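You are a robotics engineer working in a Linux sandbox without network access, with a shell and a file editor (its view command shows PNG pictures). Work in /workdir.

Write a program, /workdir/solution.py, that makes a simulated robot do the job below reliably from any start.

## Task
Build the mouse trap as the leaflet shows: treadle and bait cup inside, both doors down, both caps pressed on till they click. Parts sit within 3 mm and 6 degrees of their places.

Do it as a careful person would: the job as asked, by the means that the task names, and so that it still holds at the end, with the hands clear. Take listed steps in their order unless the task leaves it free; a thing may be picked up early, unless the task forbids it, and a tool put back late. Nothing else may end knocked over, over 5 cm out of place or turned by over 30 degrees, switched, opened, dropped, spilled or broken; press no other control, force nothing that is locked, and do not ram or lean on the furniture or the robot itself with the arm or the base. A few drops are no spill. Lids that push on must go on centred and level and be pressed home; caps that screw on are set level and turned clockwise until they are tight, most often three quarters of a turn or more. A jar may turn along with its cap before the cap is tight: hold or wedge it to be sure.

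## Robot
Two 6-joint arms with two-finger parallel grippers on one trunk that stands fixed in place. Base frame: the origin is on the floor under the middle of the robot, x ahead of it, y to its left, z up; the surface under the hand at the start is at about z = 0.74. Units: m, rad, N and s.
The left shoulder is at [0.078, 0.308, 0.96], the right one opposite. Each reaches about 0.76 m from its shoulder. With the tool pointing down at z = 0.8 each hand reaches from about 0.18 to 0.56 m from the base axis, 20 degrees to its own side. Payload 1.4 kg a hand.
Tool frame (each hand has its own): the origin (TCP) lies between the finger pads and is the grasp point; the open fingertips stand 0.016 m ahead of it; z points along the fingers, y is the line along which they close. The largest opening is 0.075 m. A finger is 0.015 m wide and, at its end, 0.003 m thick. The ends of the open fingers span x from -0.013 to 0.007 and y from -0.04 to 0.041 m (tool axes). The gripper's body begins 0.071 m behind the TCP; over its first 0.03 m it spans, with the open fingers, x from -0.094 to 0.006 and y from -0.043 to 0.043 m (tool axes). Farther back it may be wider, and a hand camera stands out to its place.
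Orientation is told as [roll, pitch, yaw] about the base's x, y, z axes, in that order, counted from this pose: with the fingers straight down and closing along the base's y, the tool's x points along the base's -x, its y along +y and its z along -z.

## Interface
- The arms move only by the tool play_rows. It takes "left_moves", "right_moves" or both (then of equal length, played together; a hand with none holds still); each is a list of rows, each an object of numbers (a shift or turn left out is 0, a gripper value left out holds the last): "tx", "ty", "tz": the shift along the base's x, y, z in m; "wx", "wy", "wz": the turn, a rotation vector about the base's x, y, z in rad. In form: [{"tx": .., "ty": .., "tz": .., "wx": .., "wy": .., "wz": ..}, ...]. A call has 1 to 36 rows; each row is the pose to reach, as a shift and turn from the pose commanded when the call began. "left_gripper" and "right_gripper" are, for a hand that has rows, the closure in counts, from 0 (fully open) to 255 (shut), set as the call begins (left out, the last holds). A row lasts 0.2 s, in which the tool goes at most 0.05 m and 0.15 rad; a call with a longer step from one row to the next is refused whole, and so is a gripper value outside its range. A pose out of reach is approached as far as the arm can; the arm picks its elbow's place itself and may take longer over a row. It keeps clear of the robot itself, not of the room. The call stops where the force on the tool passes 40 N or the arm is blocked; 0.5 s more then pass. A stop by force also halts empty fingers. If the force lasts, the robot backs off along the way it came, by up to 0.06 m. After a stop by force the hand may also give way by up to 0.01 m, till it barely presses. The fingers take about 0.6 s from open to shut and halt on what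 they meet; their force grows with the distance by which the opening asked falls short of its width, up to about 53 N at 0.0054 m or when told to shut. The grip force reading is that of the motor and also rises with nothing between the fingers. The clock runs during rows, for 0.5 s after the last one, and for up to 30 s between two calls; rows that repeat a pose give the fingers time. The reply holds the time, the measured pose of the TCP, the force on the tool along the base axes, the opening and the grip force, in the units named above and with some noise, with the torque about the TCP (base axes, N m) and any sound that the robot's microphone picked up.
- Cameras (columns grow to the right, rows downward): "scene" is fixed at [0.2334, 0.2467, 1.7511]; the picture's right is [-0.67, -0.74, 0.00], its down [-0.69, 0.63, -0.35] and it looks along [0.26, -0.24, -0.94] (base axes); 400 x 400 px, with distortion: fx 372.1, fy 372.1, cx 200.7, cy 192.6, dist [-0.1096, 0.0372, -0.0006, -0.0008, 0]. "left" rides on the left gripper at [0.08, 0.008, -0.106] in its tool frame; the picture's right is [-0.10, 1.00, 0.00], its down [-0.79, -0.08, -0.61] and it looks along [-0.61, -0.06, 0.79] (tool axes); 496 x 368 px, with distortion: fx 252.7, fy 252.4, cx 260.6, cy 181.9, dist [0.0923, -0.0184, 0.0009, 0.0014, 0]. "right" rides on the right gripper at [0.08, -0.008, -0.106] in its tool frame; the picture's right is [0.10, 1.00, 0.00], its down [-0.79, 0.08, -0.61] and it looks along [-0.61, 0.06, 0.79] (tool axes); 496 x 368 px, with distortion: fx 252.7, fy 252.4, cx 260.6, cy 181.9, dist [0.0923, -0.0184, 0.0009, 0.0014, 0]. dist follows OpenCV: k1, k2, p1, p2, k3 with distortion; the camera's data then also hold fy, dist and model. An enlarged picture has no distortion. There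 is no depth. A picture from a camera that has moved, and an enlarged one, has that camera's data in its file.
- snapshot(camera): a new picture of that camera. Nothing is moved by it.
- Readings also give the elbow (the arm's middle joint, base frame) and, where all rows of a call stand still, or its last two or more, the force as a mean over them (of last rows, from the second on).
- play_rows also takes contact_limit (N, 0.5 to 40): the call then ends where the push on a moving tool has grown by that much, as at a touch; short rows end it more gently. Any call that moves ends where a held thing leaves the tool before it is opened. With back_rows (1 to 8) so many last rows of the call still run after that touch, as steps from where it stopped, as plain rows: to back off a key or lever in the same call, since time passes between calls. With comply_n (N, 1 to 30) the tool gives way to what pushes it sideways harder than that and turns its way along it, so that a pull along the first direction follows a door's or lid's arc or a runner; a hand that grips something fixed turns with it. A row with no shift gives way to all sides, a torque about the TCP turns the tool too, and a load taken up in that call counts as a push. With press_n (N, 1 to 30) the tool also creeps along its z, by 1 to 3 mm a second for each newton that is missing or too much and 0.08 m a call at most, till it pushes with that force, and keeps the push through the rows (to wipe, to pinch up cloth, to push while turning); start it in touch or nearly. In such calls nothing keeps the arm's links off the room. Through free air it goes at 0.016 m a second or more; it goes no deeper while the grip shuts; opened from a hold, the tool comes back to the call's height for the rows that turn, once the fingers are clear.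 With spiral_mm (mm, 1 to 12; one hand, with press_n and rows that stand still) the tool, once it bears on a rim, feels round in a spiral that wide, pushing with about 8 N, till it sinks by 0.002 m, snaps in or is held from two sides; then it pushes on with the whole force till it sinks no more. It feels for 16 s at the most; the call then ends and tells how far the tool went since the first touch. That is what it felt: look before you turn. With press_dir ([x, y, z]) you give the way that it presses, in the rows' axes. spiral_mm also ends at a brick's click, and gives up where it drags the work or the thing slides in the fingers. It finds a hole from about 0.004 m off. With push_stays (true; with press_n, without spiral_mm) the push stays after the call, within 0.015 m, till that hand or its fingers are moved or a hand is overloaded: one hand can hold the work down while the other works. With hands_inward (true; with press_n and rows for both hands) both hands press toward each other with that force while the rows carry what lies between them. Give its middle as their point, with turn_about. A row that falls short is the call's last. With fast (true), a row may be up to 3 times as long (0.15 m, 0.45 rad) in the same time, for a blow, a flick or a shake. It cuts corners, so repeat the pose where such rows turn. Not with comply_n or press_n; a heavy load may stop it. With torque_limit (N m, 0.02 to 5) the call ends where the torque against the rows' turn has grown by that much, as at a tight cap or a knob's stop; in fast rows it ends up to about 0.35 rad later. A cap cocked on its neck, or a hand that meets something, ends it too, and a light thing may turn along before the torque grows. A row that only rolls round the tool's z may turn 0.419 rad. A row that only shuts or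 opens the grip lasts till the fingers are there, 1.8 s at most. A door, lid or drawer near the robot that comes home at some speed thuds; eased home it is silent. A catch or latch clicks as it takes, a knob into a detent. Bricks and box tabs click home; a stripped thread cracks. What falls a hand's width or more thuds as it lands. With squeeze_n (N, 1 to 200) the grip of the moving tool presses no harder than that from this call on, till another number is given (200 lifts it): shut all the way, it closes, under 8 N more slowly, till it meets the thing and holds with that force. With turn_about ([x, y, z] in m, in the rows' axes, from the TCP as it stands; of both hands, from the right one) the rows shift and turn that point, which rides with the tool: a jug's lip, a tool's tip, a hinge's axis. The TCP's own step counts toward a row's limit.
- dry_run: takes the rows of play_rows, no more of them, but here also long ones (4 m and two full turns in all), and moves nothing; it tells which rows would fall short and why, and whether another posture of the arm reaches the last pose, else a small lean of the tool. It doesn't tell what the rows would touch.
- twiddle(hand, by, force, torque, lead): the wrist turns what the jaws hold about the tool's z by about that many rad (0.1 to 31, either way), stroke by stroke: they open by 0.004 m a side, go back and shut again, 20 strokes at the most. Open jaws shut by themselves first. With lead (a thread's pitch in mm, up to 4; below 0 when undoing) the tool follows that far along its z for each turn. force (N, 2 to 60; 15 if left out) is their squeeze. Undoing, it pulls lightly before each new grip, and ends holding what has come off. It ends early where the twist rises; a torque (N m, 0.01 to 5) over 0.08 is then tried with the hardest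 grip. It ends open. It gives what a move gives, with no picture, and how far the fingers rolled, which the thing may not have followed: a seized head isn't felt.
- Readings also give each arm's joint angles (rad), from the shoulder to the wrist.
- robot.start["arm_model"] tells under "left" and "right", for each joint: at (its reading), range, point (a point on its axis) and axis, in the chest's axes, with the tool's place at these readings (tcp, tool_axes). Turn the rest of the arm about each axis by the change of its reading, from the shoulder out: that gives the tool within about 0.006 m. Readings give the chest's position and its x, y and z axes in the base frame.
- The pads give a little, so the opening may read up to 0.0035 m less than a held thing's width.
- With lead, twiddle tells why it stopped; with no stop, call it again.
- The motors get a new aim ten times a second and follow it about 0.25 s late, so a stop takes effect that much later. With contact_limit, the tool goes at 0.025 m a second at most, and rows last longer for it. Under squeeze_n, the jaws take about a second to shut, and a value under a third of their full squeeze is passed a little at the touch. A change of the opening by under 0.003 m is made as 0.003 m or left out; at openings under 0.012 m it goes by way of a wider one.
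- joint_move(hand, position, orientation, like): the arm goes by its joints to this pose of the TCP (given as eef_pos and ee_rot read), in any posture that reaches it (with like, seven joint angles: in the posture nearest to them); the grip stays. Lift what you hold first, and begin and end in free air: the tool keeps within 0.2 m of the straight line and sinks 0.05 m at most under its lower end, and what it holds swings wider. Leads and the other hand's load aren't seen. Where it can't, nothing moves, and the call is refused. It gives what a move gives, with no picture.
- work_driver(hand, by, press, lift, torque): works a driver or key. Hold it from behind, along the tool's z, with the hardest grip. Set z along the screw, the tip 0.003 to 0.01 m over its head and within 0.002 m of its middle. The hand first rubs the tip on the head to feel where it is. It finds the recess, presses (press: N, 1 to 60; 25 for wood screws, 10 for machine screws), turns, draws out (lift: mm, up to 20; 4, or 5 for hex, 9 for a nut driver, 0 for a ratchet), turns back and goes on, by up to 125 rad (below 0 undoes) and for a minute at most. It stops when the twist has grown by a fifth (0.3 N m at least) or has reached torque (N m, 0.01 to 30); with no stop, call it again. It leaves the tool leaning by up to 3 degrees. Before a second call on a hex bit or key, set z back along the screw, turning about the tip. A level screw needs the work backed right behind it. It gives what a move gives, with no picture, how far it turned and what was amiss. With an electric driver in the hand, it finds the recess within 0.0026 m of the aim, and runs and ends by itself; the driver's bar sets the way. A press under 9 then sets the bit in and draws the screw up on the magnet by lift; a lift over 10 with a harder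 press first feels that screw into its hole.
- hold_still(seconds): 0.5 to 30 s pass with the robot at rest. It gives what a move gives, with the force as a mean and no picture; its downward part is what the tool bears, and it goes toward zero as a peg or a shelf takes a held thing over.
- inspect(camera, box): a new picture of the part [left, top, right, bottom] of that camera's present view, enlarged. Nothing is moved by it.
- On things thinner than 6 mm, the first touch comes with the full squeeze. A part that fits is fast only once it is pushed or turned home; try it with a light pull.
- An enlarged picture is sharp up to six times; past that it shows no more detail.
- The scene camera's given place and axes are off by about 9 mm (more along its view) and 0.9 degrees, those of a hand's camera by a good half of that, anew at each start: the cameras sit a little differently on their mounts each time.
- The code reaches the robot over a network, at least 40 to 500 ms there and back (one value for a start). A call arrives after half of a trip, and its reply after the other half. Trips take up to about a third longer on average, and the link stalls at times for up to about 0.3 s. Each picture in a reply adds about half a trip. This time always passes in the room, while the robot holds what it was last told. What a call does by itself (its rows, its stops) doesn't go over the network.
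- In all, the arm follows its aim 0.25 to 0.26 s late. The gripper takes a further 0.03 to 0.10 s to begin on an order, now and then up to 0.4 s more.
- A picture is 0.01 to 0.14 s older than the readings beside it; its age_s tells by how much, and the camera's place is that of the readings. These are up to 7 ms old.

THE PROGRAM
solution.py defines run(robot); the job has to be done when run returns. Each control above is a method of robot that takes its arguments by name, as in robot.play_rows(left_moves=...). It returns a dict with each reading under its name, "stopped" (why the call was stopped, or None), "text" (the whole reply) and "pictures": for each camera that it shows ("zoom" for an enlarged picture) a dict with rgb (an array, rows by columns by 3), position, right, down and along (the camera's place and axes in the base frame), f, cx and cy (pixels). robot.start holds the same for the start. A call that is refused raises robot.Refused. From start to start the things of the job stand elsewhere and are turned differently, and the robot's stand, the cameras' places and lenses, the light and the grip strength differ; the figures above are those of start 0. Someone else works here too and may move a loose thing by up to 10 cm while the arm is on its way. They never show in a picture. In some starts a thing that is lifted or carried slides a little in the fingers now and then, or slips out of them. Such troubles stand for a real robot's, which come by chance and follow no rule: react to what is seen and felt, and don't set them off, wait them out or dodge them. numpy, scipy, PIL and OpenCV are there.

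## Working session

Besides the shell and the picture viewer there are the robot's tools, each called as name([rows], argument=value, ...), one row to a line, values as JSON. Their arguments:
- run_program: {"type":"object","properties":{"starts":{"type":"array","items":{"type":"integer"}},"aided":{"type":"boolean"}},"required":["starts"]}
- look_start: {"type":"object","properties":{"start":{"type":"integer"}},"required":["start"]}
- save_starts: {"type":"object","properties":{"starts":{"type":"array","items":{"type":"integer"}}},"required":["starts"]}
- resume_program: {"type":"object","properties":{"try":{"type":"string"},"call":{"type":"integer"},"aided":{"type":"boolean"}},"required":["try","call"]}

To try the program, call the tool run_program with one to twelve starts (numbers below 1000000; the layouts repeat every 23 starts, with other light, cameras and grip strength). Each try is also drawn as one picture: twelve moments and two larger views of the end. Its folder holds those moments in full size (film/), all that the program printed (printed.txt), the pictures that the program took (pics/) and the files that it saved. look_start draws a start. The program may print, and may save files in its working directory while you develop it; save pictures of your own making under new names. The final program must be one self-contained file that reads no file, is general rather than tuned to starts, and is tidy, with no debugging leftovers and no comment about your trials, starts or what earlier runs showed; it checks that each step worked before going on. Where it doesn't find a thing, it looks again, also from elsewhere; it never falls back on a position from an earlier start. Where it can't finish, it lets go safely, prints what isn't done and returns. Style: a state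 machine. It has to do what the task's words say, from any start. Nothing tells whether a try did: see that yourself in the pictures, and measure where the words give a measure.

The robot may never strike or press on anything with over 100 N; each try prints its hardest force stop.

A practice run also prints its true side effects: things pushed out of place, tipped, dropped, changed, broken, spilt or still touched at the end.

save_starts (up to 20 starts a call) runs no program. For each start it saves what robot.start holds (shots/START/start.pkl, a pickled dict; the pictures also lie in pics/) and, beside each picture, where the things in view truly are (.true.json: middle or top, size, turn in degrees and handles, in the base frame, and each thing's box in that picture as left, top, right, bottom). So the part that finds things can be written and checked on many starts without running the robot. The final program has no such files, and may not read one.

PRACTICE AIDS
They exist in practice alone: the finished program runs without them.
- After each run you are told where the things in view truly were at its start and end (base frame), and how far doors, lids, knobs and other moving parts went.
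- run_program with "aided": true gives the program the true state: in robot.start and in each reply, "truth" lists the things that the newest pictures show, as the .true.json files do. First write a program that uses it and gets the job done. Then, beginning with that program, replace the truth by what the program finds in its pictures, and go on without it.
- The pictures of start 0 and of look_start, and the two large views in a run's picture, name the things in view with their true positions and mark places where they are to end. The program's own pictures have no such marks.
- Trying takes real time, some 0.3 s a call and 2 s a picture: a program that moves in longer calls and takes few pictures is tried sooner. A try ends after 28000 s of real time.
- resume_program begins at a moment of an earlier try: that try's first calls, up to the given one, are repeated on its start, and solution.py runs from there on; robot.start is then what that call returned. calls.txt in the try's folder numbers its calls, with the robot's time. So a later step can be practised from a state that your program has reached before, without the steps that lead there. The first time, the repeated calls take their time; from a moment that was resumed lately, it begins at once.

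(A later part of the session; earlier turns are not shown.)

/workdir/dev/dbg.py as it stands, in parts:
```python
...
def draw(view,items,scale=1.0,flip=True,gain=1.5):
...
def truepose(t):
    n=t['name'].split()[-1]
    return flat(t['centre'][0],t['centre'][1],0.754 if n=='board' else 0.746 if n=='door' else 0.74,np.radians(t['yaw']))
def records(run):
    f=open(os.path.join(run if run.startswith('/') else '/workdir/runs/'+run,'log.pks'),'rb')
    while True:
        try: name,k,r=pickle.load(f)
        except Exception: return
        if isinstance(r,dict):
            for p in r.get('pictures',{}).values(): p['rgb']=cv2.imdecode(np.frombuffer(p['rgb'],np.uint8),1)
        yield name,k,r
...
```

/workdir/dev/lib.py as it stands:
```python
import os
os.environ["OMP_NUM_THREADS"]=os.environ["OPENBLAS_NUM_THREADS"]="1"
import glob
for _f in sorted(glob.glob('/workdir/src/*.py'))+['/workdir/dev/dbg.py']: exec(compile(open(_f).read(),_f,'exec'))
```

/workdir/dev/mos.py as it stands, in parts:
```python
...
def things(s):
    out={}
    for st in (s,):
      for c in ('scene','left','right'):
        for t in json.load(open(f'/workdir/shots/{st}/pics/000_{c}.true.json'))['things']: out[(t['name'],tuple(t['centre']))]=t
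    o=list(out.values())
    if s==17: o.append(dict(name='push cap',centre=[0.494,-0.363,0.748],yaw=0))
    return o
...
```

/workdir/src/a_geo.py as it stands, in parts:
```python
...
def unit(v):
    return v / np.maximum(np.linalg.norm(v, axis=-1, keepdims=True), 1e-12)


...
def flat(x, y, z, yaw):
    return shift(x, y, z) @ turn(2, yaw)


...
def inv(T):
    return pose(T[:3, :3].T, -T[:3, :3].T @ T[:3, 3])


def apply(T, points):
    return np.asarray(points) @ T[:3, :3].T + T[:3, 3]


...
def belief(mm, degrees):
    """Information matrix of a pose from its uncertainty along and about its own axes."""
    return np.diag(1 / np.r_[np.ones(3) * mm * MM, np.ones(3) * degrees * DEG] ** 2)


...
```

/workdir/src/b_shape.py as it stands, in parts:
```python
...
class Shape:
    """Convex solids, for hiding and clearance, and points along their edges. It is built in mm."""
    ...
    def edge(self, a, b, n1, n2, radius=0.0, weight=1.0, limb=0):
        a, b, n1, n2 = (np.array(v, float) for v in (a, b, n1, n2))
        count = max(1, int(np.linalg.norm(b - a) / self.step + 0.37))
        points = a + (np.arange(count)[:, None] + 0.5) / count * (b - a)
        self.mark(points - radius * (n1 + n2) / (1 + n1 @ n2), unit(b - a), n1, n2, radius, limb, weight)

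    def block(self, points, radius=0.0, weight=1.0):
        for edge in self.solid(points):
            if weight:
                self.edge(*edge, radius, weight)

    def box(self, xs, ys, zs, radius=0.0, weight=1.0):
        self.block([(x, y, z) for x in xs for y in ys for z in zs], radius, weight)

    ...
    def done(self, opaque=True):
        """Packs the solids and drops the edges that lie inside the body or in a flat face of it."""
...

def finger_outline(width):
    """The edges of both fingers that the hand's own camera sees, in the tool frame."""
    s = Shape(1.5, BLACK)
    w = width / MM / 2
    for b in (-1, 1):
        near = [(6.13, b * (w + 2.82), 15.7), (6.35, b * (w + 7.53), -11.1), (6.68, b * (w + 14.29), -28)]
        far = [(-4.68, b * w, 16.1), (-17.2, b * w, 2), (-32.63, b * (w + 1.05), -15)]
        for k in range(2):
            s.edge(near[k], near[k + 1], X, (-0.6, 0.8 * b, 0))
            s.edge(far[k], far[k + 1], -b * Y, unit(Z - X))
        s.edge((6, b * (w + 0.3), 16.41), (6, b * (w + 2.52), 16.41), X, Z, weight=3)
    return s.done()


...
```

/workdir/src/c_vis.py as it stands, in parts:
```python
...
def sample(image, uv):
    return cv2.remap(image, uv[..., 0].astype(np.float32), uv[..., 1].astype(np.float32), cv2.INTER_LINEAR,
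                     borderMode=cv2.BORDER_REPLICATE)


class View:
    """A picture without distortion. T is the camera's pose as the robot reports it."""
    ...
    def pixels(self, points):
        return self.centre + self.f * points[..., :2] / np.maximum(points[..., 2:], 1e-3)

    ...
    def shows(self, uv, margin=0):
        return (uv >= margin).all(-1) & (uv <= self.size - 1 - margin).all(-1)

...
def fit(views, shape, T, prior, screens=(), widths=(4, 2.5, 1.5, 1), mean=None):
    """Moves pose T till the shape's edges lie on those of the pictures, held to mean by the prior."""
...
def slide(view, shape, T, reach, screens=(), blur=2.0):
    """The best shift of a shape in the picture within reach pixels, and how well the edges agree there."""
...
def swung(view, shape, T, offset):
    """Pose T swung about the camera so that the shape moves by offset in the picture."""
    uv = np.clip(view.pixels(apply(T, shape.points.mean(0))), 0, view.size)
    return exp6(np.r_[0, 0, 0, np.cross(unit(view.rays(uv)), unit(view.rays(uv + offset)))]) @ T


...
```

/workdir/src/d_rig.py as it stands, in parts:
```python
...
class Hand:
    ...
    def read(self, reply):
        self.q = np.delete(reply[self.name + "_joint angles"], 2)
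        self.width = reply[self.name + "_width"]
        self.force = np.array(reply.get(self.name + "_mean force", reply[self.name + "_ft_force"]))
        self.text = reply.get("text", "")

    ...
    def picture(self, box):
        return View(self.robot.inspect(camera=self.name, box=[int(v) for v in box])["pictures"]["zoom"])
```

View /workdir/dev/o.png

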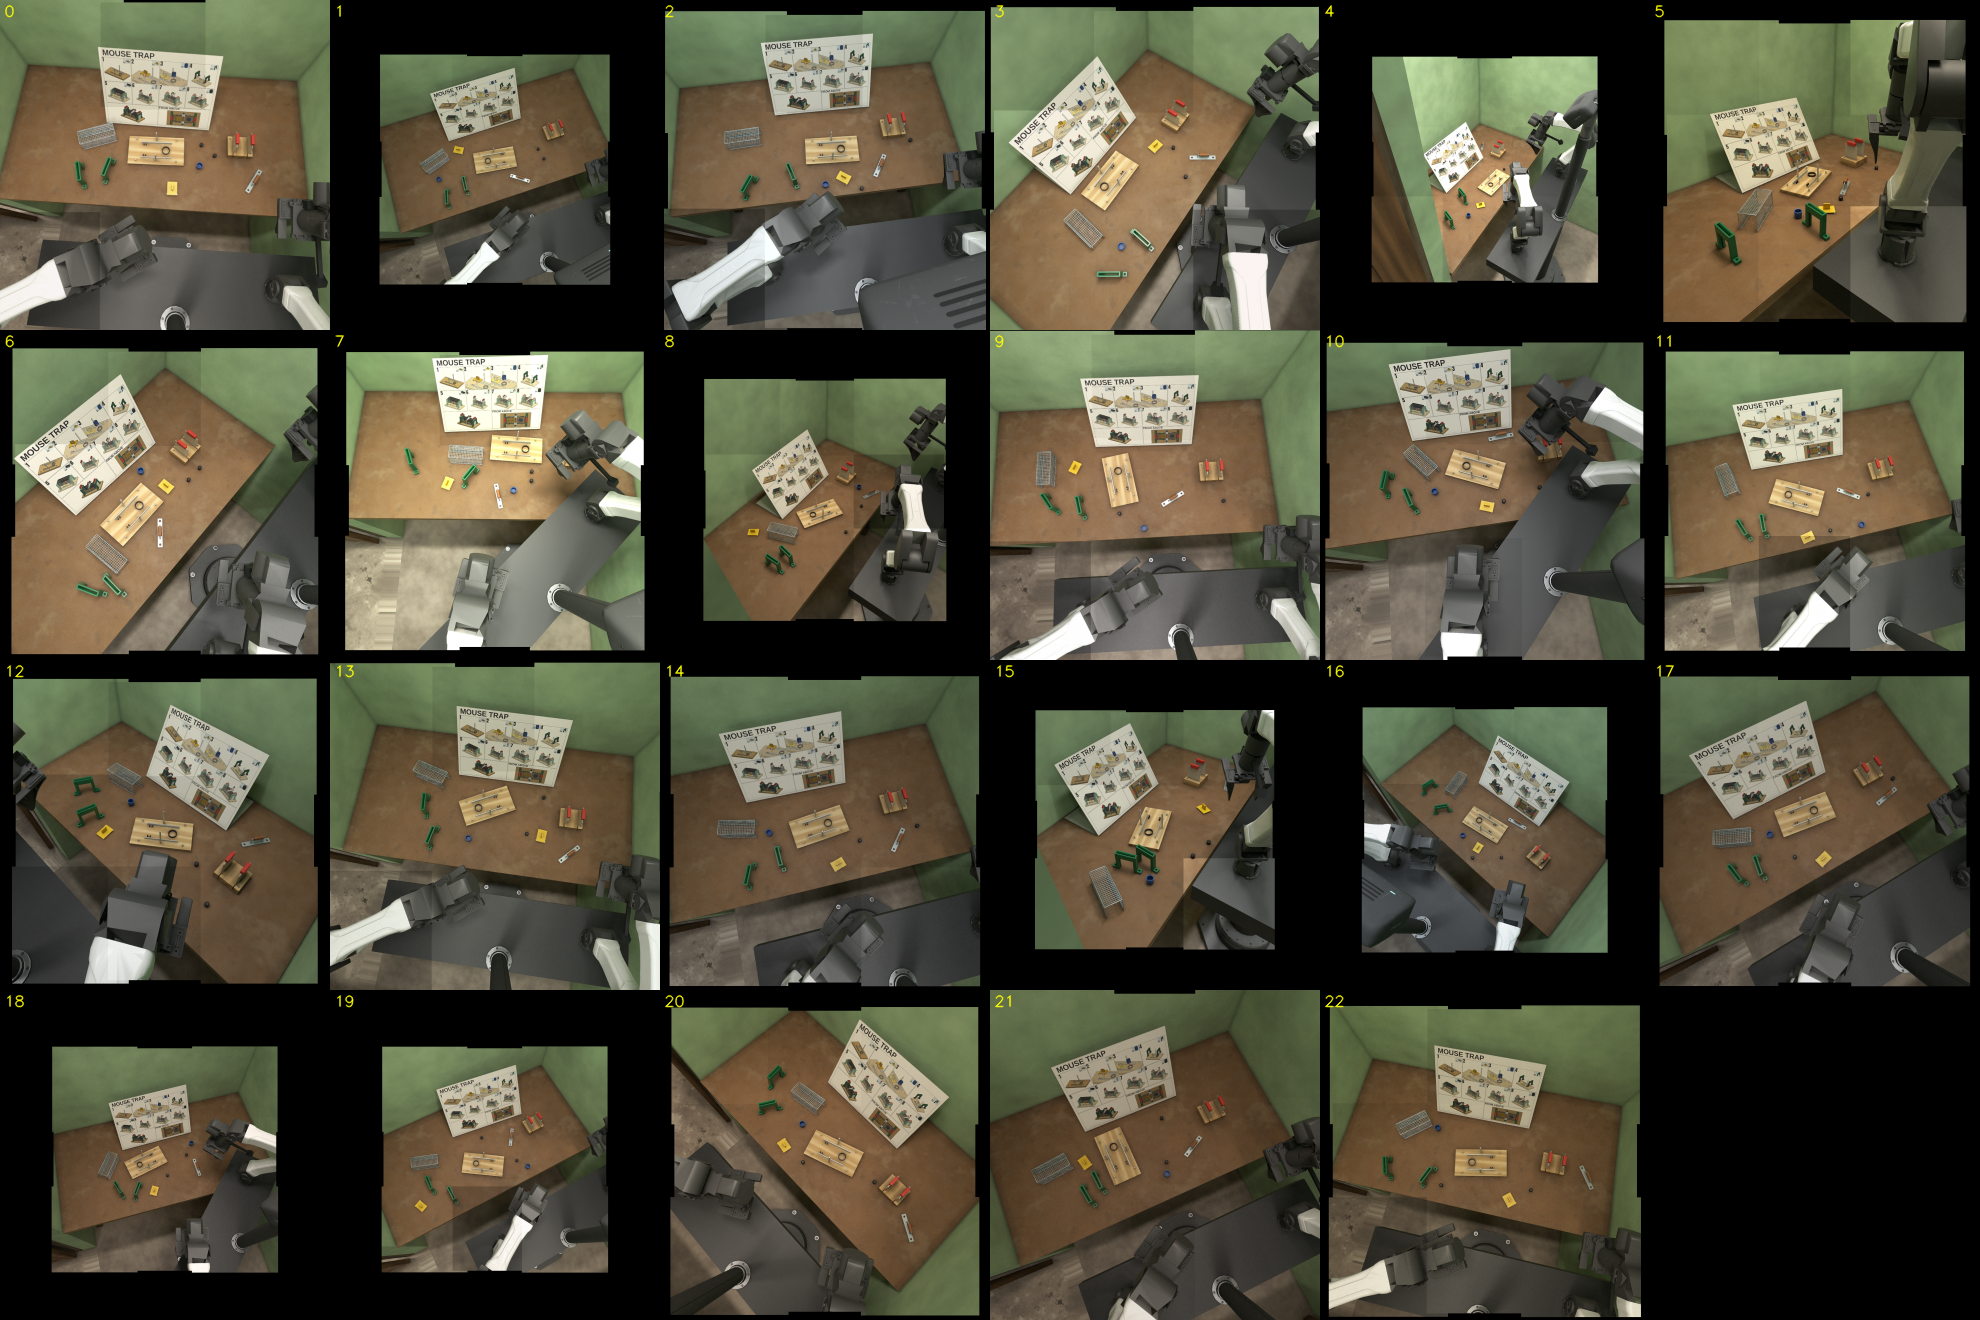

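View /workdir/dev/o2.png

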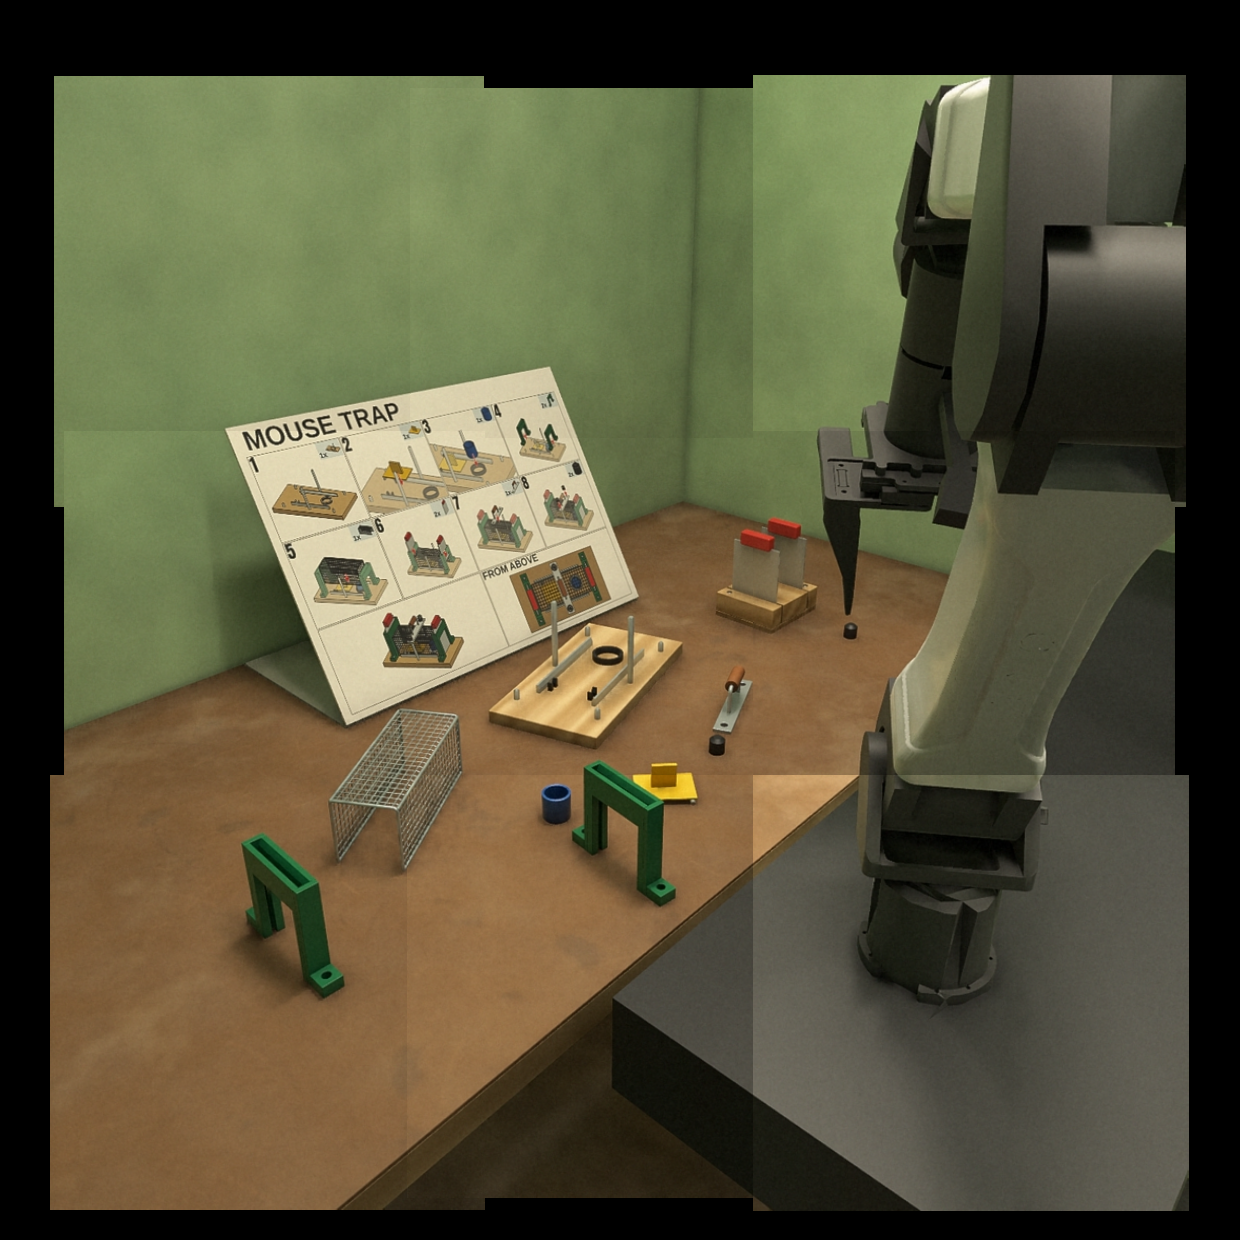

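```bash
cd /workdir && cat >> src/c_vis.py <<'E'


def stitched(whole, tiles, scale=2.4):
    """One sharp view made of enlarged tiles, each brought to the exposure of the whole picture."""
    coarse = View(whole)
    big = dict(tiles[0], f=scale * coarse.f, cx=scale * whole["cx"] + 50, cy=scale * whole["cy"] + 50)
    size = tuple(int(scale * n) + 100 for n in coarse.size)

    def spread(rgb, f, cx, cy):
        k = big["f"] / f
        M = np.array([[k, 0, big["cx"] - 0.5 - k * (cx - 0.5)], [0, k, big["cy"] - 0.5 - k * (cy - 0.5)]])
        return cv2.warpAffine(rgb.astype(np.float32), M, size)

    ground = spread(coarse.rgb, coarse.f, whole["cx"], whole["cy"])
    total, weight = 1e-3 * ground, np.full(ground.shape, 1e-3, np.float32)
    for tile in tiles:
        lens = tile["f"], tile["cx"], tile["cy"]
        fade = np.outer(*(np.minimum(np.arange(n), np.arange(n)[::-1]) for n in tile["rgb"].shape[:2]))
        rgb, fade = spread(tile["rgb"], *lens), spread(fade, *lens)[..., None]
        both = (fade[..., 0] > 0) & (np.minimum(rgb, ground).min(2) > 20) & (np.maximum(rgb, ground).max(2) < 240)
        if both.any():
            total += fade * rgb * np.median(ground[both] / rgb[both], axis=0)
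            weight += fade
    return View(dict(big, rgb=np.clip(total / weight, 0, 255).astype(np.uint8)))


def silhouette(view, shape, T, low=(0, 0), size=None):
    """Mask of a shape at pose T in the camera's frame, in the window of the picture that begins at low."""
    mask = np.zeros((view.size if size is None else size)[::-1], np.uint8)
    for corners in shape.corners:
        C = apply(T, corners)
        if C[:, 2].min() > 0.01:
            cv2.fillConvexPoly(mask, cv2.convexHull(np.rint(8 * (view.pixels(C) - low)).astype(np.int32)), 1, 8, 3)
    return mask
E
cat >> src/b_shape.py <<'E'
E
python - <<'E'
p='/workdir/src/b_shape.py';s=open(p).read()
s=s.replace('''def finger_outline''','''def leaflet_shape():
    """The sheet leans back towards +y on a stand; the origin is under the middle of the two."""
    s = Shape(12.0)
    s.block([(x, y, z) for x in (-210, 210) for y, z in [(-96.5, 0), (91.5, 265), (96.5, 0)]], weight=0)
    sheet = [(-210, -96.5, 2), (210, -96.5, 2), (210, 91.5, 265), (-210, 91.5, 265)]
    face = unit(np.array([0, -265, 188]))
    for a, b in zip(sheet, sheet[1:] + sheet[:1]):
        s.edge(a, b, face, unit(np.cross(np.subtract(b, a), face)) - 0.9 * face)
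    return s.done(opaque=False)


def finger_outline''')
open(p,'w').write(s)
E
cat > dev/col.py <<'E'
exec(open('/workdir/dev/mos.py').read().split("if __name__")[0])
SH={k:globals()[k+'_shape']() for k in 'board treadle cup guide tunnel door handle cap rack leaflet'.split()}
def scene(s):
    R=list(records(glob.glob(f'/workdir/runs/0[01][09]_start{s+23}')[0]))
    whole=[r['pictures']['scene'] for n,k,r in R if n=='snapshot' and k['camera']=='scene'][0]
    return stitched(whole,[r['pictures']['zoom'] for n,k,r in R if n=='inspect' and k['camera']=='scene']),R
if __name__=='__main__':
  st={};ims=[]
  for s in range(23):
    t0=time.time();v,R=scene(s);tt=things(s);B=truepose([t for t in tt if 'board' in t['name']][0]);T=inv(v.T)@B
    m=fit([v],SH['board'],swung(v,SH['board'],T,slide(v,SH['board'],T,40)[0]),belief(15,1),widths=(4,3,2,1.2,1));cam=B@inv(m.T)
    P=np.array([(x,y,0.74) for x in np.arange(0.3,0.7,0.01) for y in np.arange(-0.3,0.45,0.01)]);uv=v.pixels(apply(inv(v.T),P));uv=uv[v.shows(uv)]
    Lg=np.log(cv2.GaussianBlur(v.rgb.astype(np.float32),(0,0),1.0)+8);tab=np.median(sample(Lg,uv[None])[0],0)
    def feat(D): return np.c_[D[:,0]-D[:,1],D[:,2]-D[:,1],D.mean(1)]
    print(s,'q %.2f'%m.quality,np.round(np.exp(tab)-8),np.round(feat(tab[None])[0],2),v.size,'%.1fs'%(time.time()-t0))
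    d=[t for t in tt if 'door' in t['name'].split()[-1]];c=np.mean([t['centre'] for t in d],0)
    items=[(t['name'].split()[-1],truepose(t)) for t in tt]+[('rack',flat(c[0],c[1],0.74,np.radians(d[0]['yaw'])))]
    st.setdefault('table',[]).append(feat(sample(Lg,uv[None])[0]-tab))
    for k,W in items:
        sh=SH[k]
        if k=='door': sh=Shape();sh.box((-6.1, 6.1), (-19.6, 19.6), (86, 102), 1.5);sh.done()
        M=cv2.erode(silhouette(v,sh,inv(cam)@W),np.ones((3,3)))>0
        if M.any(): st.setdefault(k,[]).append(feat((cv2.GaussianBlur(Lg,(0,0),2.5) if k=='tunnel' else Lg)[M]-tab))
    if s in(7,10): ims.append(draw(v,[(SH[k],inv(cam)@W) for k,W in items],flip=False,gain=1)[:700])
  for k,l in st.items():
    med=np.array([np.median(x,0) for x in l]);A=np.vstack([x[np.random.choice(len(x),300)] for x in l])
    print('%-8s'%k,'medians',np.round(np.percentile(med,[5,50,95],axis=0).T,2).tolist(),'pixels',np.round(np.percentile(A,[15,85],axis=0).T,2).tolist())
  sheet(ims,'/workdir/dev/o.png',2)
E
python dev/col.py
```

```text
0 q 0.78 [145. 112.  78.] [ 0.24 -0.33  4.76] [1060 1060] 2.4s
1 q 0.85 [134. 106.  74.] [ 0.22 -0.33  4.7 ] [1060 1060] 2.3s
2 q 0.78 [132. 105.  78.] [ 0.21 -0.28  4.71] [1060 1060] 1.9s
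3 q 0.78 [153. 123.  87.] [ 0.21 -0.32  4.84] [1060 1060] 1.9s
4 q 0.67 [192. 151. 107.] [ 0.23 -0.33  5.04] [1060 1060] 2.1s
5 q 0.75 [151. 114.  72.] [ 0.27 -0.42  4.75] [1060 1060] 2.2s
6 q 0.86 [160. 126.  90.] [ 0.22 -0.31  4.87] [1060 1060] 2.3s
7 q 0.75 [192. 162. 112.] [ 0.17 -0.35  5.07] [1060 1060] 2.4s
8 q 0.75 [137. 103.  70.] [ 0.26 -0.35  4.68] [1060 1060] 2.2s
9 q 0.81 [159. 124.  91.] [ 0.24 -0.29  4.86] [1060 1060] 1.9s
10 q 0.84 [133. 107.  80.] [ 0.21 -0.27  4.72] [1060 1060] 1.9s
11 q 0.81 [161. 128.  89.] [ 0.22 -0.33  4.87] [1060 1060] 1.8s
12 q 0.77 [128. 102.  74.] [ 0.21 -0.29  4.67] [1060 1060] 2.0s
13 q 0.81 [122.  95.  65.] [ 0.23 -0.34  4.6 ] [1060 1060] 2.1s
14 q 0.83 [127. 100.  73.] [ 0.22 -0.29  4.66] [1060 1060] 2.2s
15 q 0.77 [127.  99.  70.] [ 0.23 -0.31  4.64] [1060 1060] 2.3s
16 q 0.81 [119.  97.  75.] [ 0.19 -0.24  4.64] [1060 1060] 2.2s
17 q 0.80 [118.  92.  67.] [ 0.23 -0.29  4.59] [1060 1060] 2.2s
18 q 0.80 [131. 101.  71.] [ 0.25 -0.32  4.67] [1060 1060] 2.2s
19 q 0.82 [147. 112.  78.] [ 0.26 -0.32  4.76] [1060 1060] 2.3s
20 q 0.83 [135. 100.  68.] [ 0.28 -0.36  4.66] [1060 1060] 2.3s
21 q 0.83 [120.  89.  60.] [ 0.28 -0.35  4.55] [1060 1060] 2.3s
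22 q 0.83 [121.  90.  59.] [ 0.27 -0.38  4.55] [1060 1060] 2.3s
table    medians [[-0.02, -0.0, 0.0], [-0.0, -0.0, 0.01], [-0.0, 0.0, 0.0]] pixels [[-0.11, 0.02], [-0.03, 0.05], [-0.16, 0.12]]
board    medians [[-0.11, -0.08, -0.06], [-0.04, -0.03, -0.0], [0.39, 0.44, 0.46]] pixels [[-0.13, -0.05], [-0.08, 0.04], [0.25, 0.56]]
treadle  medians [[-0.21, -0.08, -0.04], [-1.1, -0.56, -0.28], [0.1, 0.35, 0.52]] pixels [[-0.14, -0.04], [-1.0, -0.34], [0.13, 0.5]]
cup      medians [[-0.56, -0.49, -0.35], [0.56, 0.69, 0.74], [-0.82, -0.32, 0.0]] pixels [[-0.78, -0.28], [0.51, 0.87], [-0.86, -0.04]]
tunnel   medians [[-0.22, -0.18, -0.12], [0.14, 0.18, 0.23], [-0.02, 0.04, 0.13]] pixels [[-0.24, -0.12], [0.14, 0.23], [-0.07, 0.14]]
handle   medians [[-0.27, -0.25, -0.21], [0.2, 0.25, 0.28], [-0.06, 0.35, 0.51]] pixels [[-0.28, 0.11], [-0.06, 0.28], [-0.14, 0.6]]
guide    medians [[-0.88, -0.73, -0.5], [-0.22, -0.13, 0.02], [-0.93, -0.48, -0.07]] pixels [[-1.08, -0.44], [-0.23, -0.0], [-0.88, -0.06]]
door     medians [[-0.2, 0.72, 0.8], [0.05, 0.11, 0.19], [-0.79, -0.13, -0.02]] pixels [[0.28, 0.79], [-0.0, 0.17], [-0.67, -0.05]]
cap      medians [[-0.21, -0.18, -0.1], [0.15, 0.2, 0.23], [-0.8, -0.62, -0.48]] pixels [[-0.23, -0.05], [0.06, 0.27], [-0.93, -0.35]]
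rack     medians [[-0.17, -0.04, -0.03], [-0.09, -0.06, 0.2], [-0.61, -0.03, 0.03]] pixels [[-0.12, 0.03], [-0.13, 0.08], [-0.48, 0.22]]
leaflet  medians [[-0.22, -0.19, -0.17], [0.19, 0.21, 0.3], [0.47, 0.6, 0.6]] pixels [[-0.27, -0.16], [0.01, 0.3], [-0.09, 0.7]]
```

View /workdir/dev/o.png

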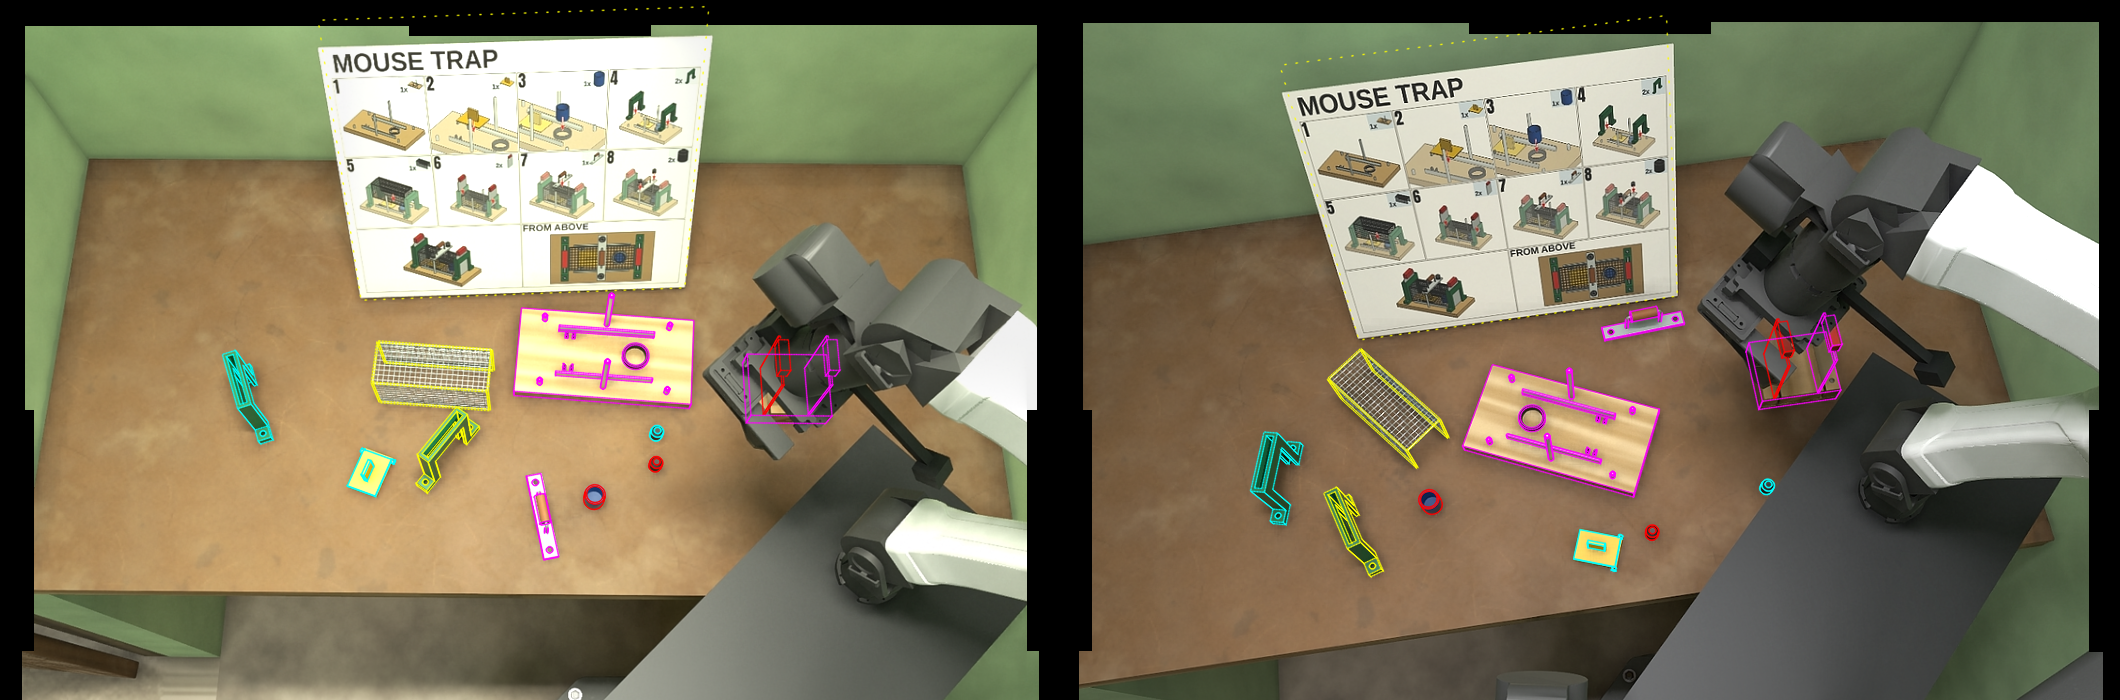

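```bash
cd /workdir && cat > dev/t4.py <<'E'
exec(open('/workdir/dev/col.py').read().split("if __name__")[0].replace("exec(open('/workdir/dev/mos.py').read().split(\"","exec(open('/workdir/dev/mos.py').read().split('if __na'+'me__')[0])#") if 0 else open('/workdir/dev/col.py').read().rsplit("if __name__",1)[0])
def leaf(y,z):
    s=Shape(12.0);sheet=[(-210,-96.5,2),(210,-96.5,2),(210,y,z),(-210,y,z)];face=unit(np.array([0,-z,y+96.5]))
    for a,b in zip(sheet,sheet[1:]+sheet[:1]): s.edge(a,b,face,unit(np.cross(np.subtract(b,a),face))-0.9*face)
    return s.done(opaque=False)
ims=[]
L={10:(0.632,-0.344,-135),15:(0.694,0.15,-90),3:(0.751,0.065,-90),13:(0.745,0.062,-90),0:(0.731,0.099,-91)}
V=[]
for s,(x,y,yaw) in L.items():
    v,R=scene(s);tt=things(s);B=truepose([t for t in tt if 'board' in t['name']][0]);T=inv(v.T)@B
    m=fit([v],SH['board'],swung(v,SH['board'],T,slide(v,SH['board'],T,40)[0]),belief(15,1),widths=(4,3,2,1.2,1));cam=B@inv(m.T)
    V.append((v,inv(cam)@flat(x,y,0.74,np.radians(yaw))))
    bar=Shape(8);bar.box((-80,160),(-440,440),(820,900));bar.box((-20,20),(-20,20),(900,1400));bar.done()
    if s in (10,15,13,0): ims.append(cv2.resize(draw(v,[(bar,inv(cam)),(leaf(60,263),V[-1][1])],flip=False,gain=1.3),None,fx=0.8,fy=0.8,interpolation=cv2.INTER_AREA))
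for y in (45,50,55,60,65,70): print(y,[round(fit([v],leaf(y,263),T,belief(2,0.5),widths=(4,2.5,1.5,1)).quality,2) for v,T in V])
sheet(ims,'/workdir/dev/o.png',2)
E
python dev/t4.py
```

```text
45 [np.float64(0.93), np.float64(0.89), np.float64(0.92), np.float64(0.92), np.float64(0.91)]
50 [np.float64(0.99), np.float64(0.99), np.float64(0.99), np.float64(0.99), np.float64(0.98)]
55 [np.float64(0.98), np.float64(0.98), np.float64(0.99), np.float64(0.99), np.float64(0.99)]
60 [np.float64(0.95), np.float64(0.95), np.float64(0.93), np.float64(0.91), np.float64(0.92)]
65 [np.float64(0.92), np.float64(0.85), np.float64(0.93), np.float64(0.89), np.float64(0.91)]
70 [np.float64(0.61), np.float64(0.63), np.float64(0.61), np.float64(0.85), np.float64(0.87)]
```

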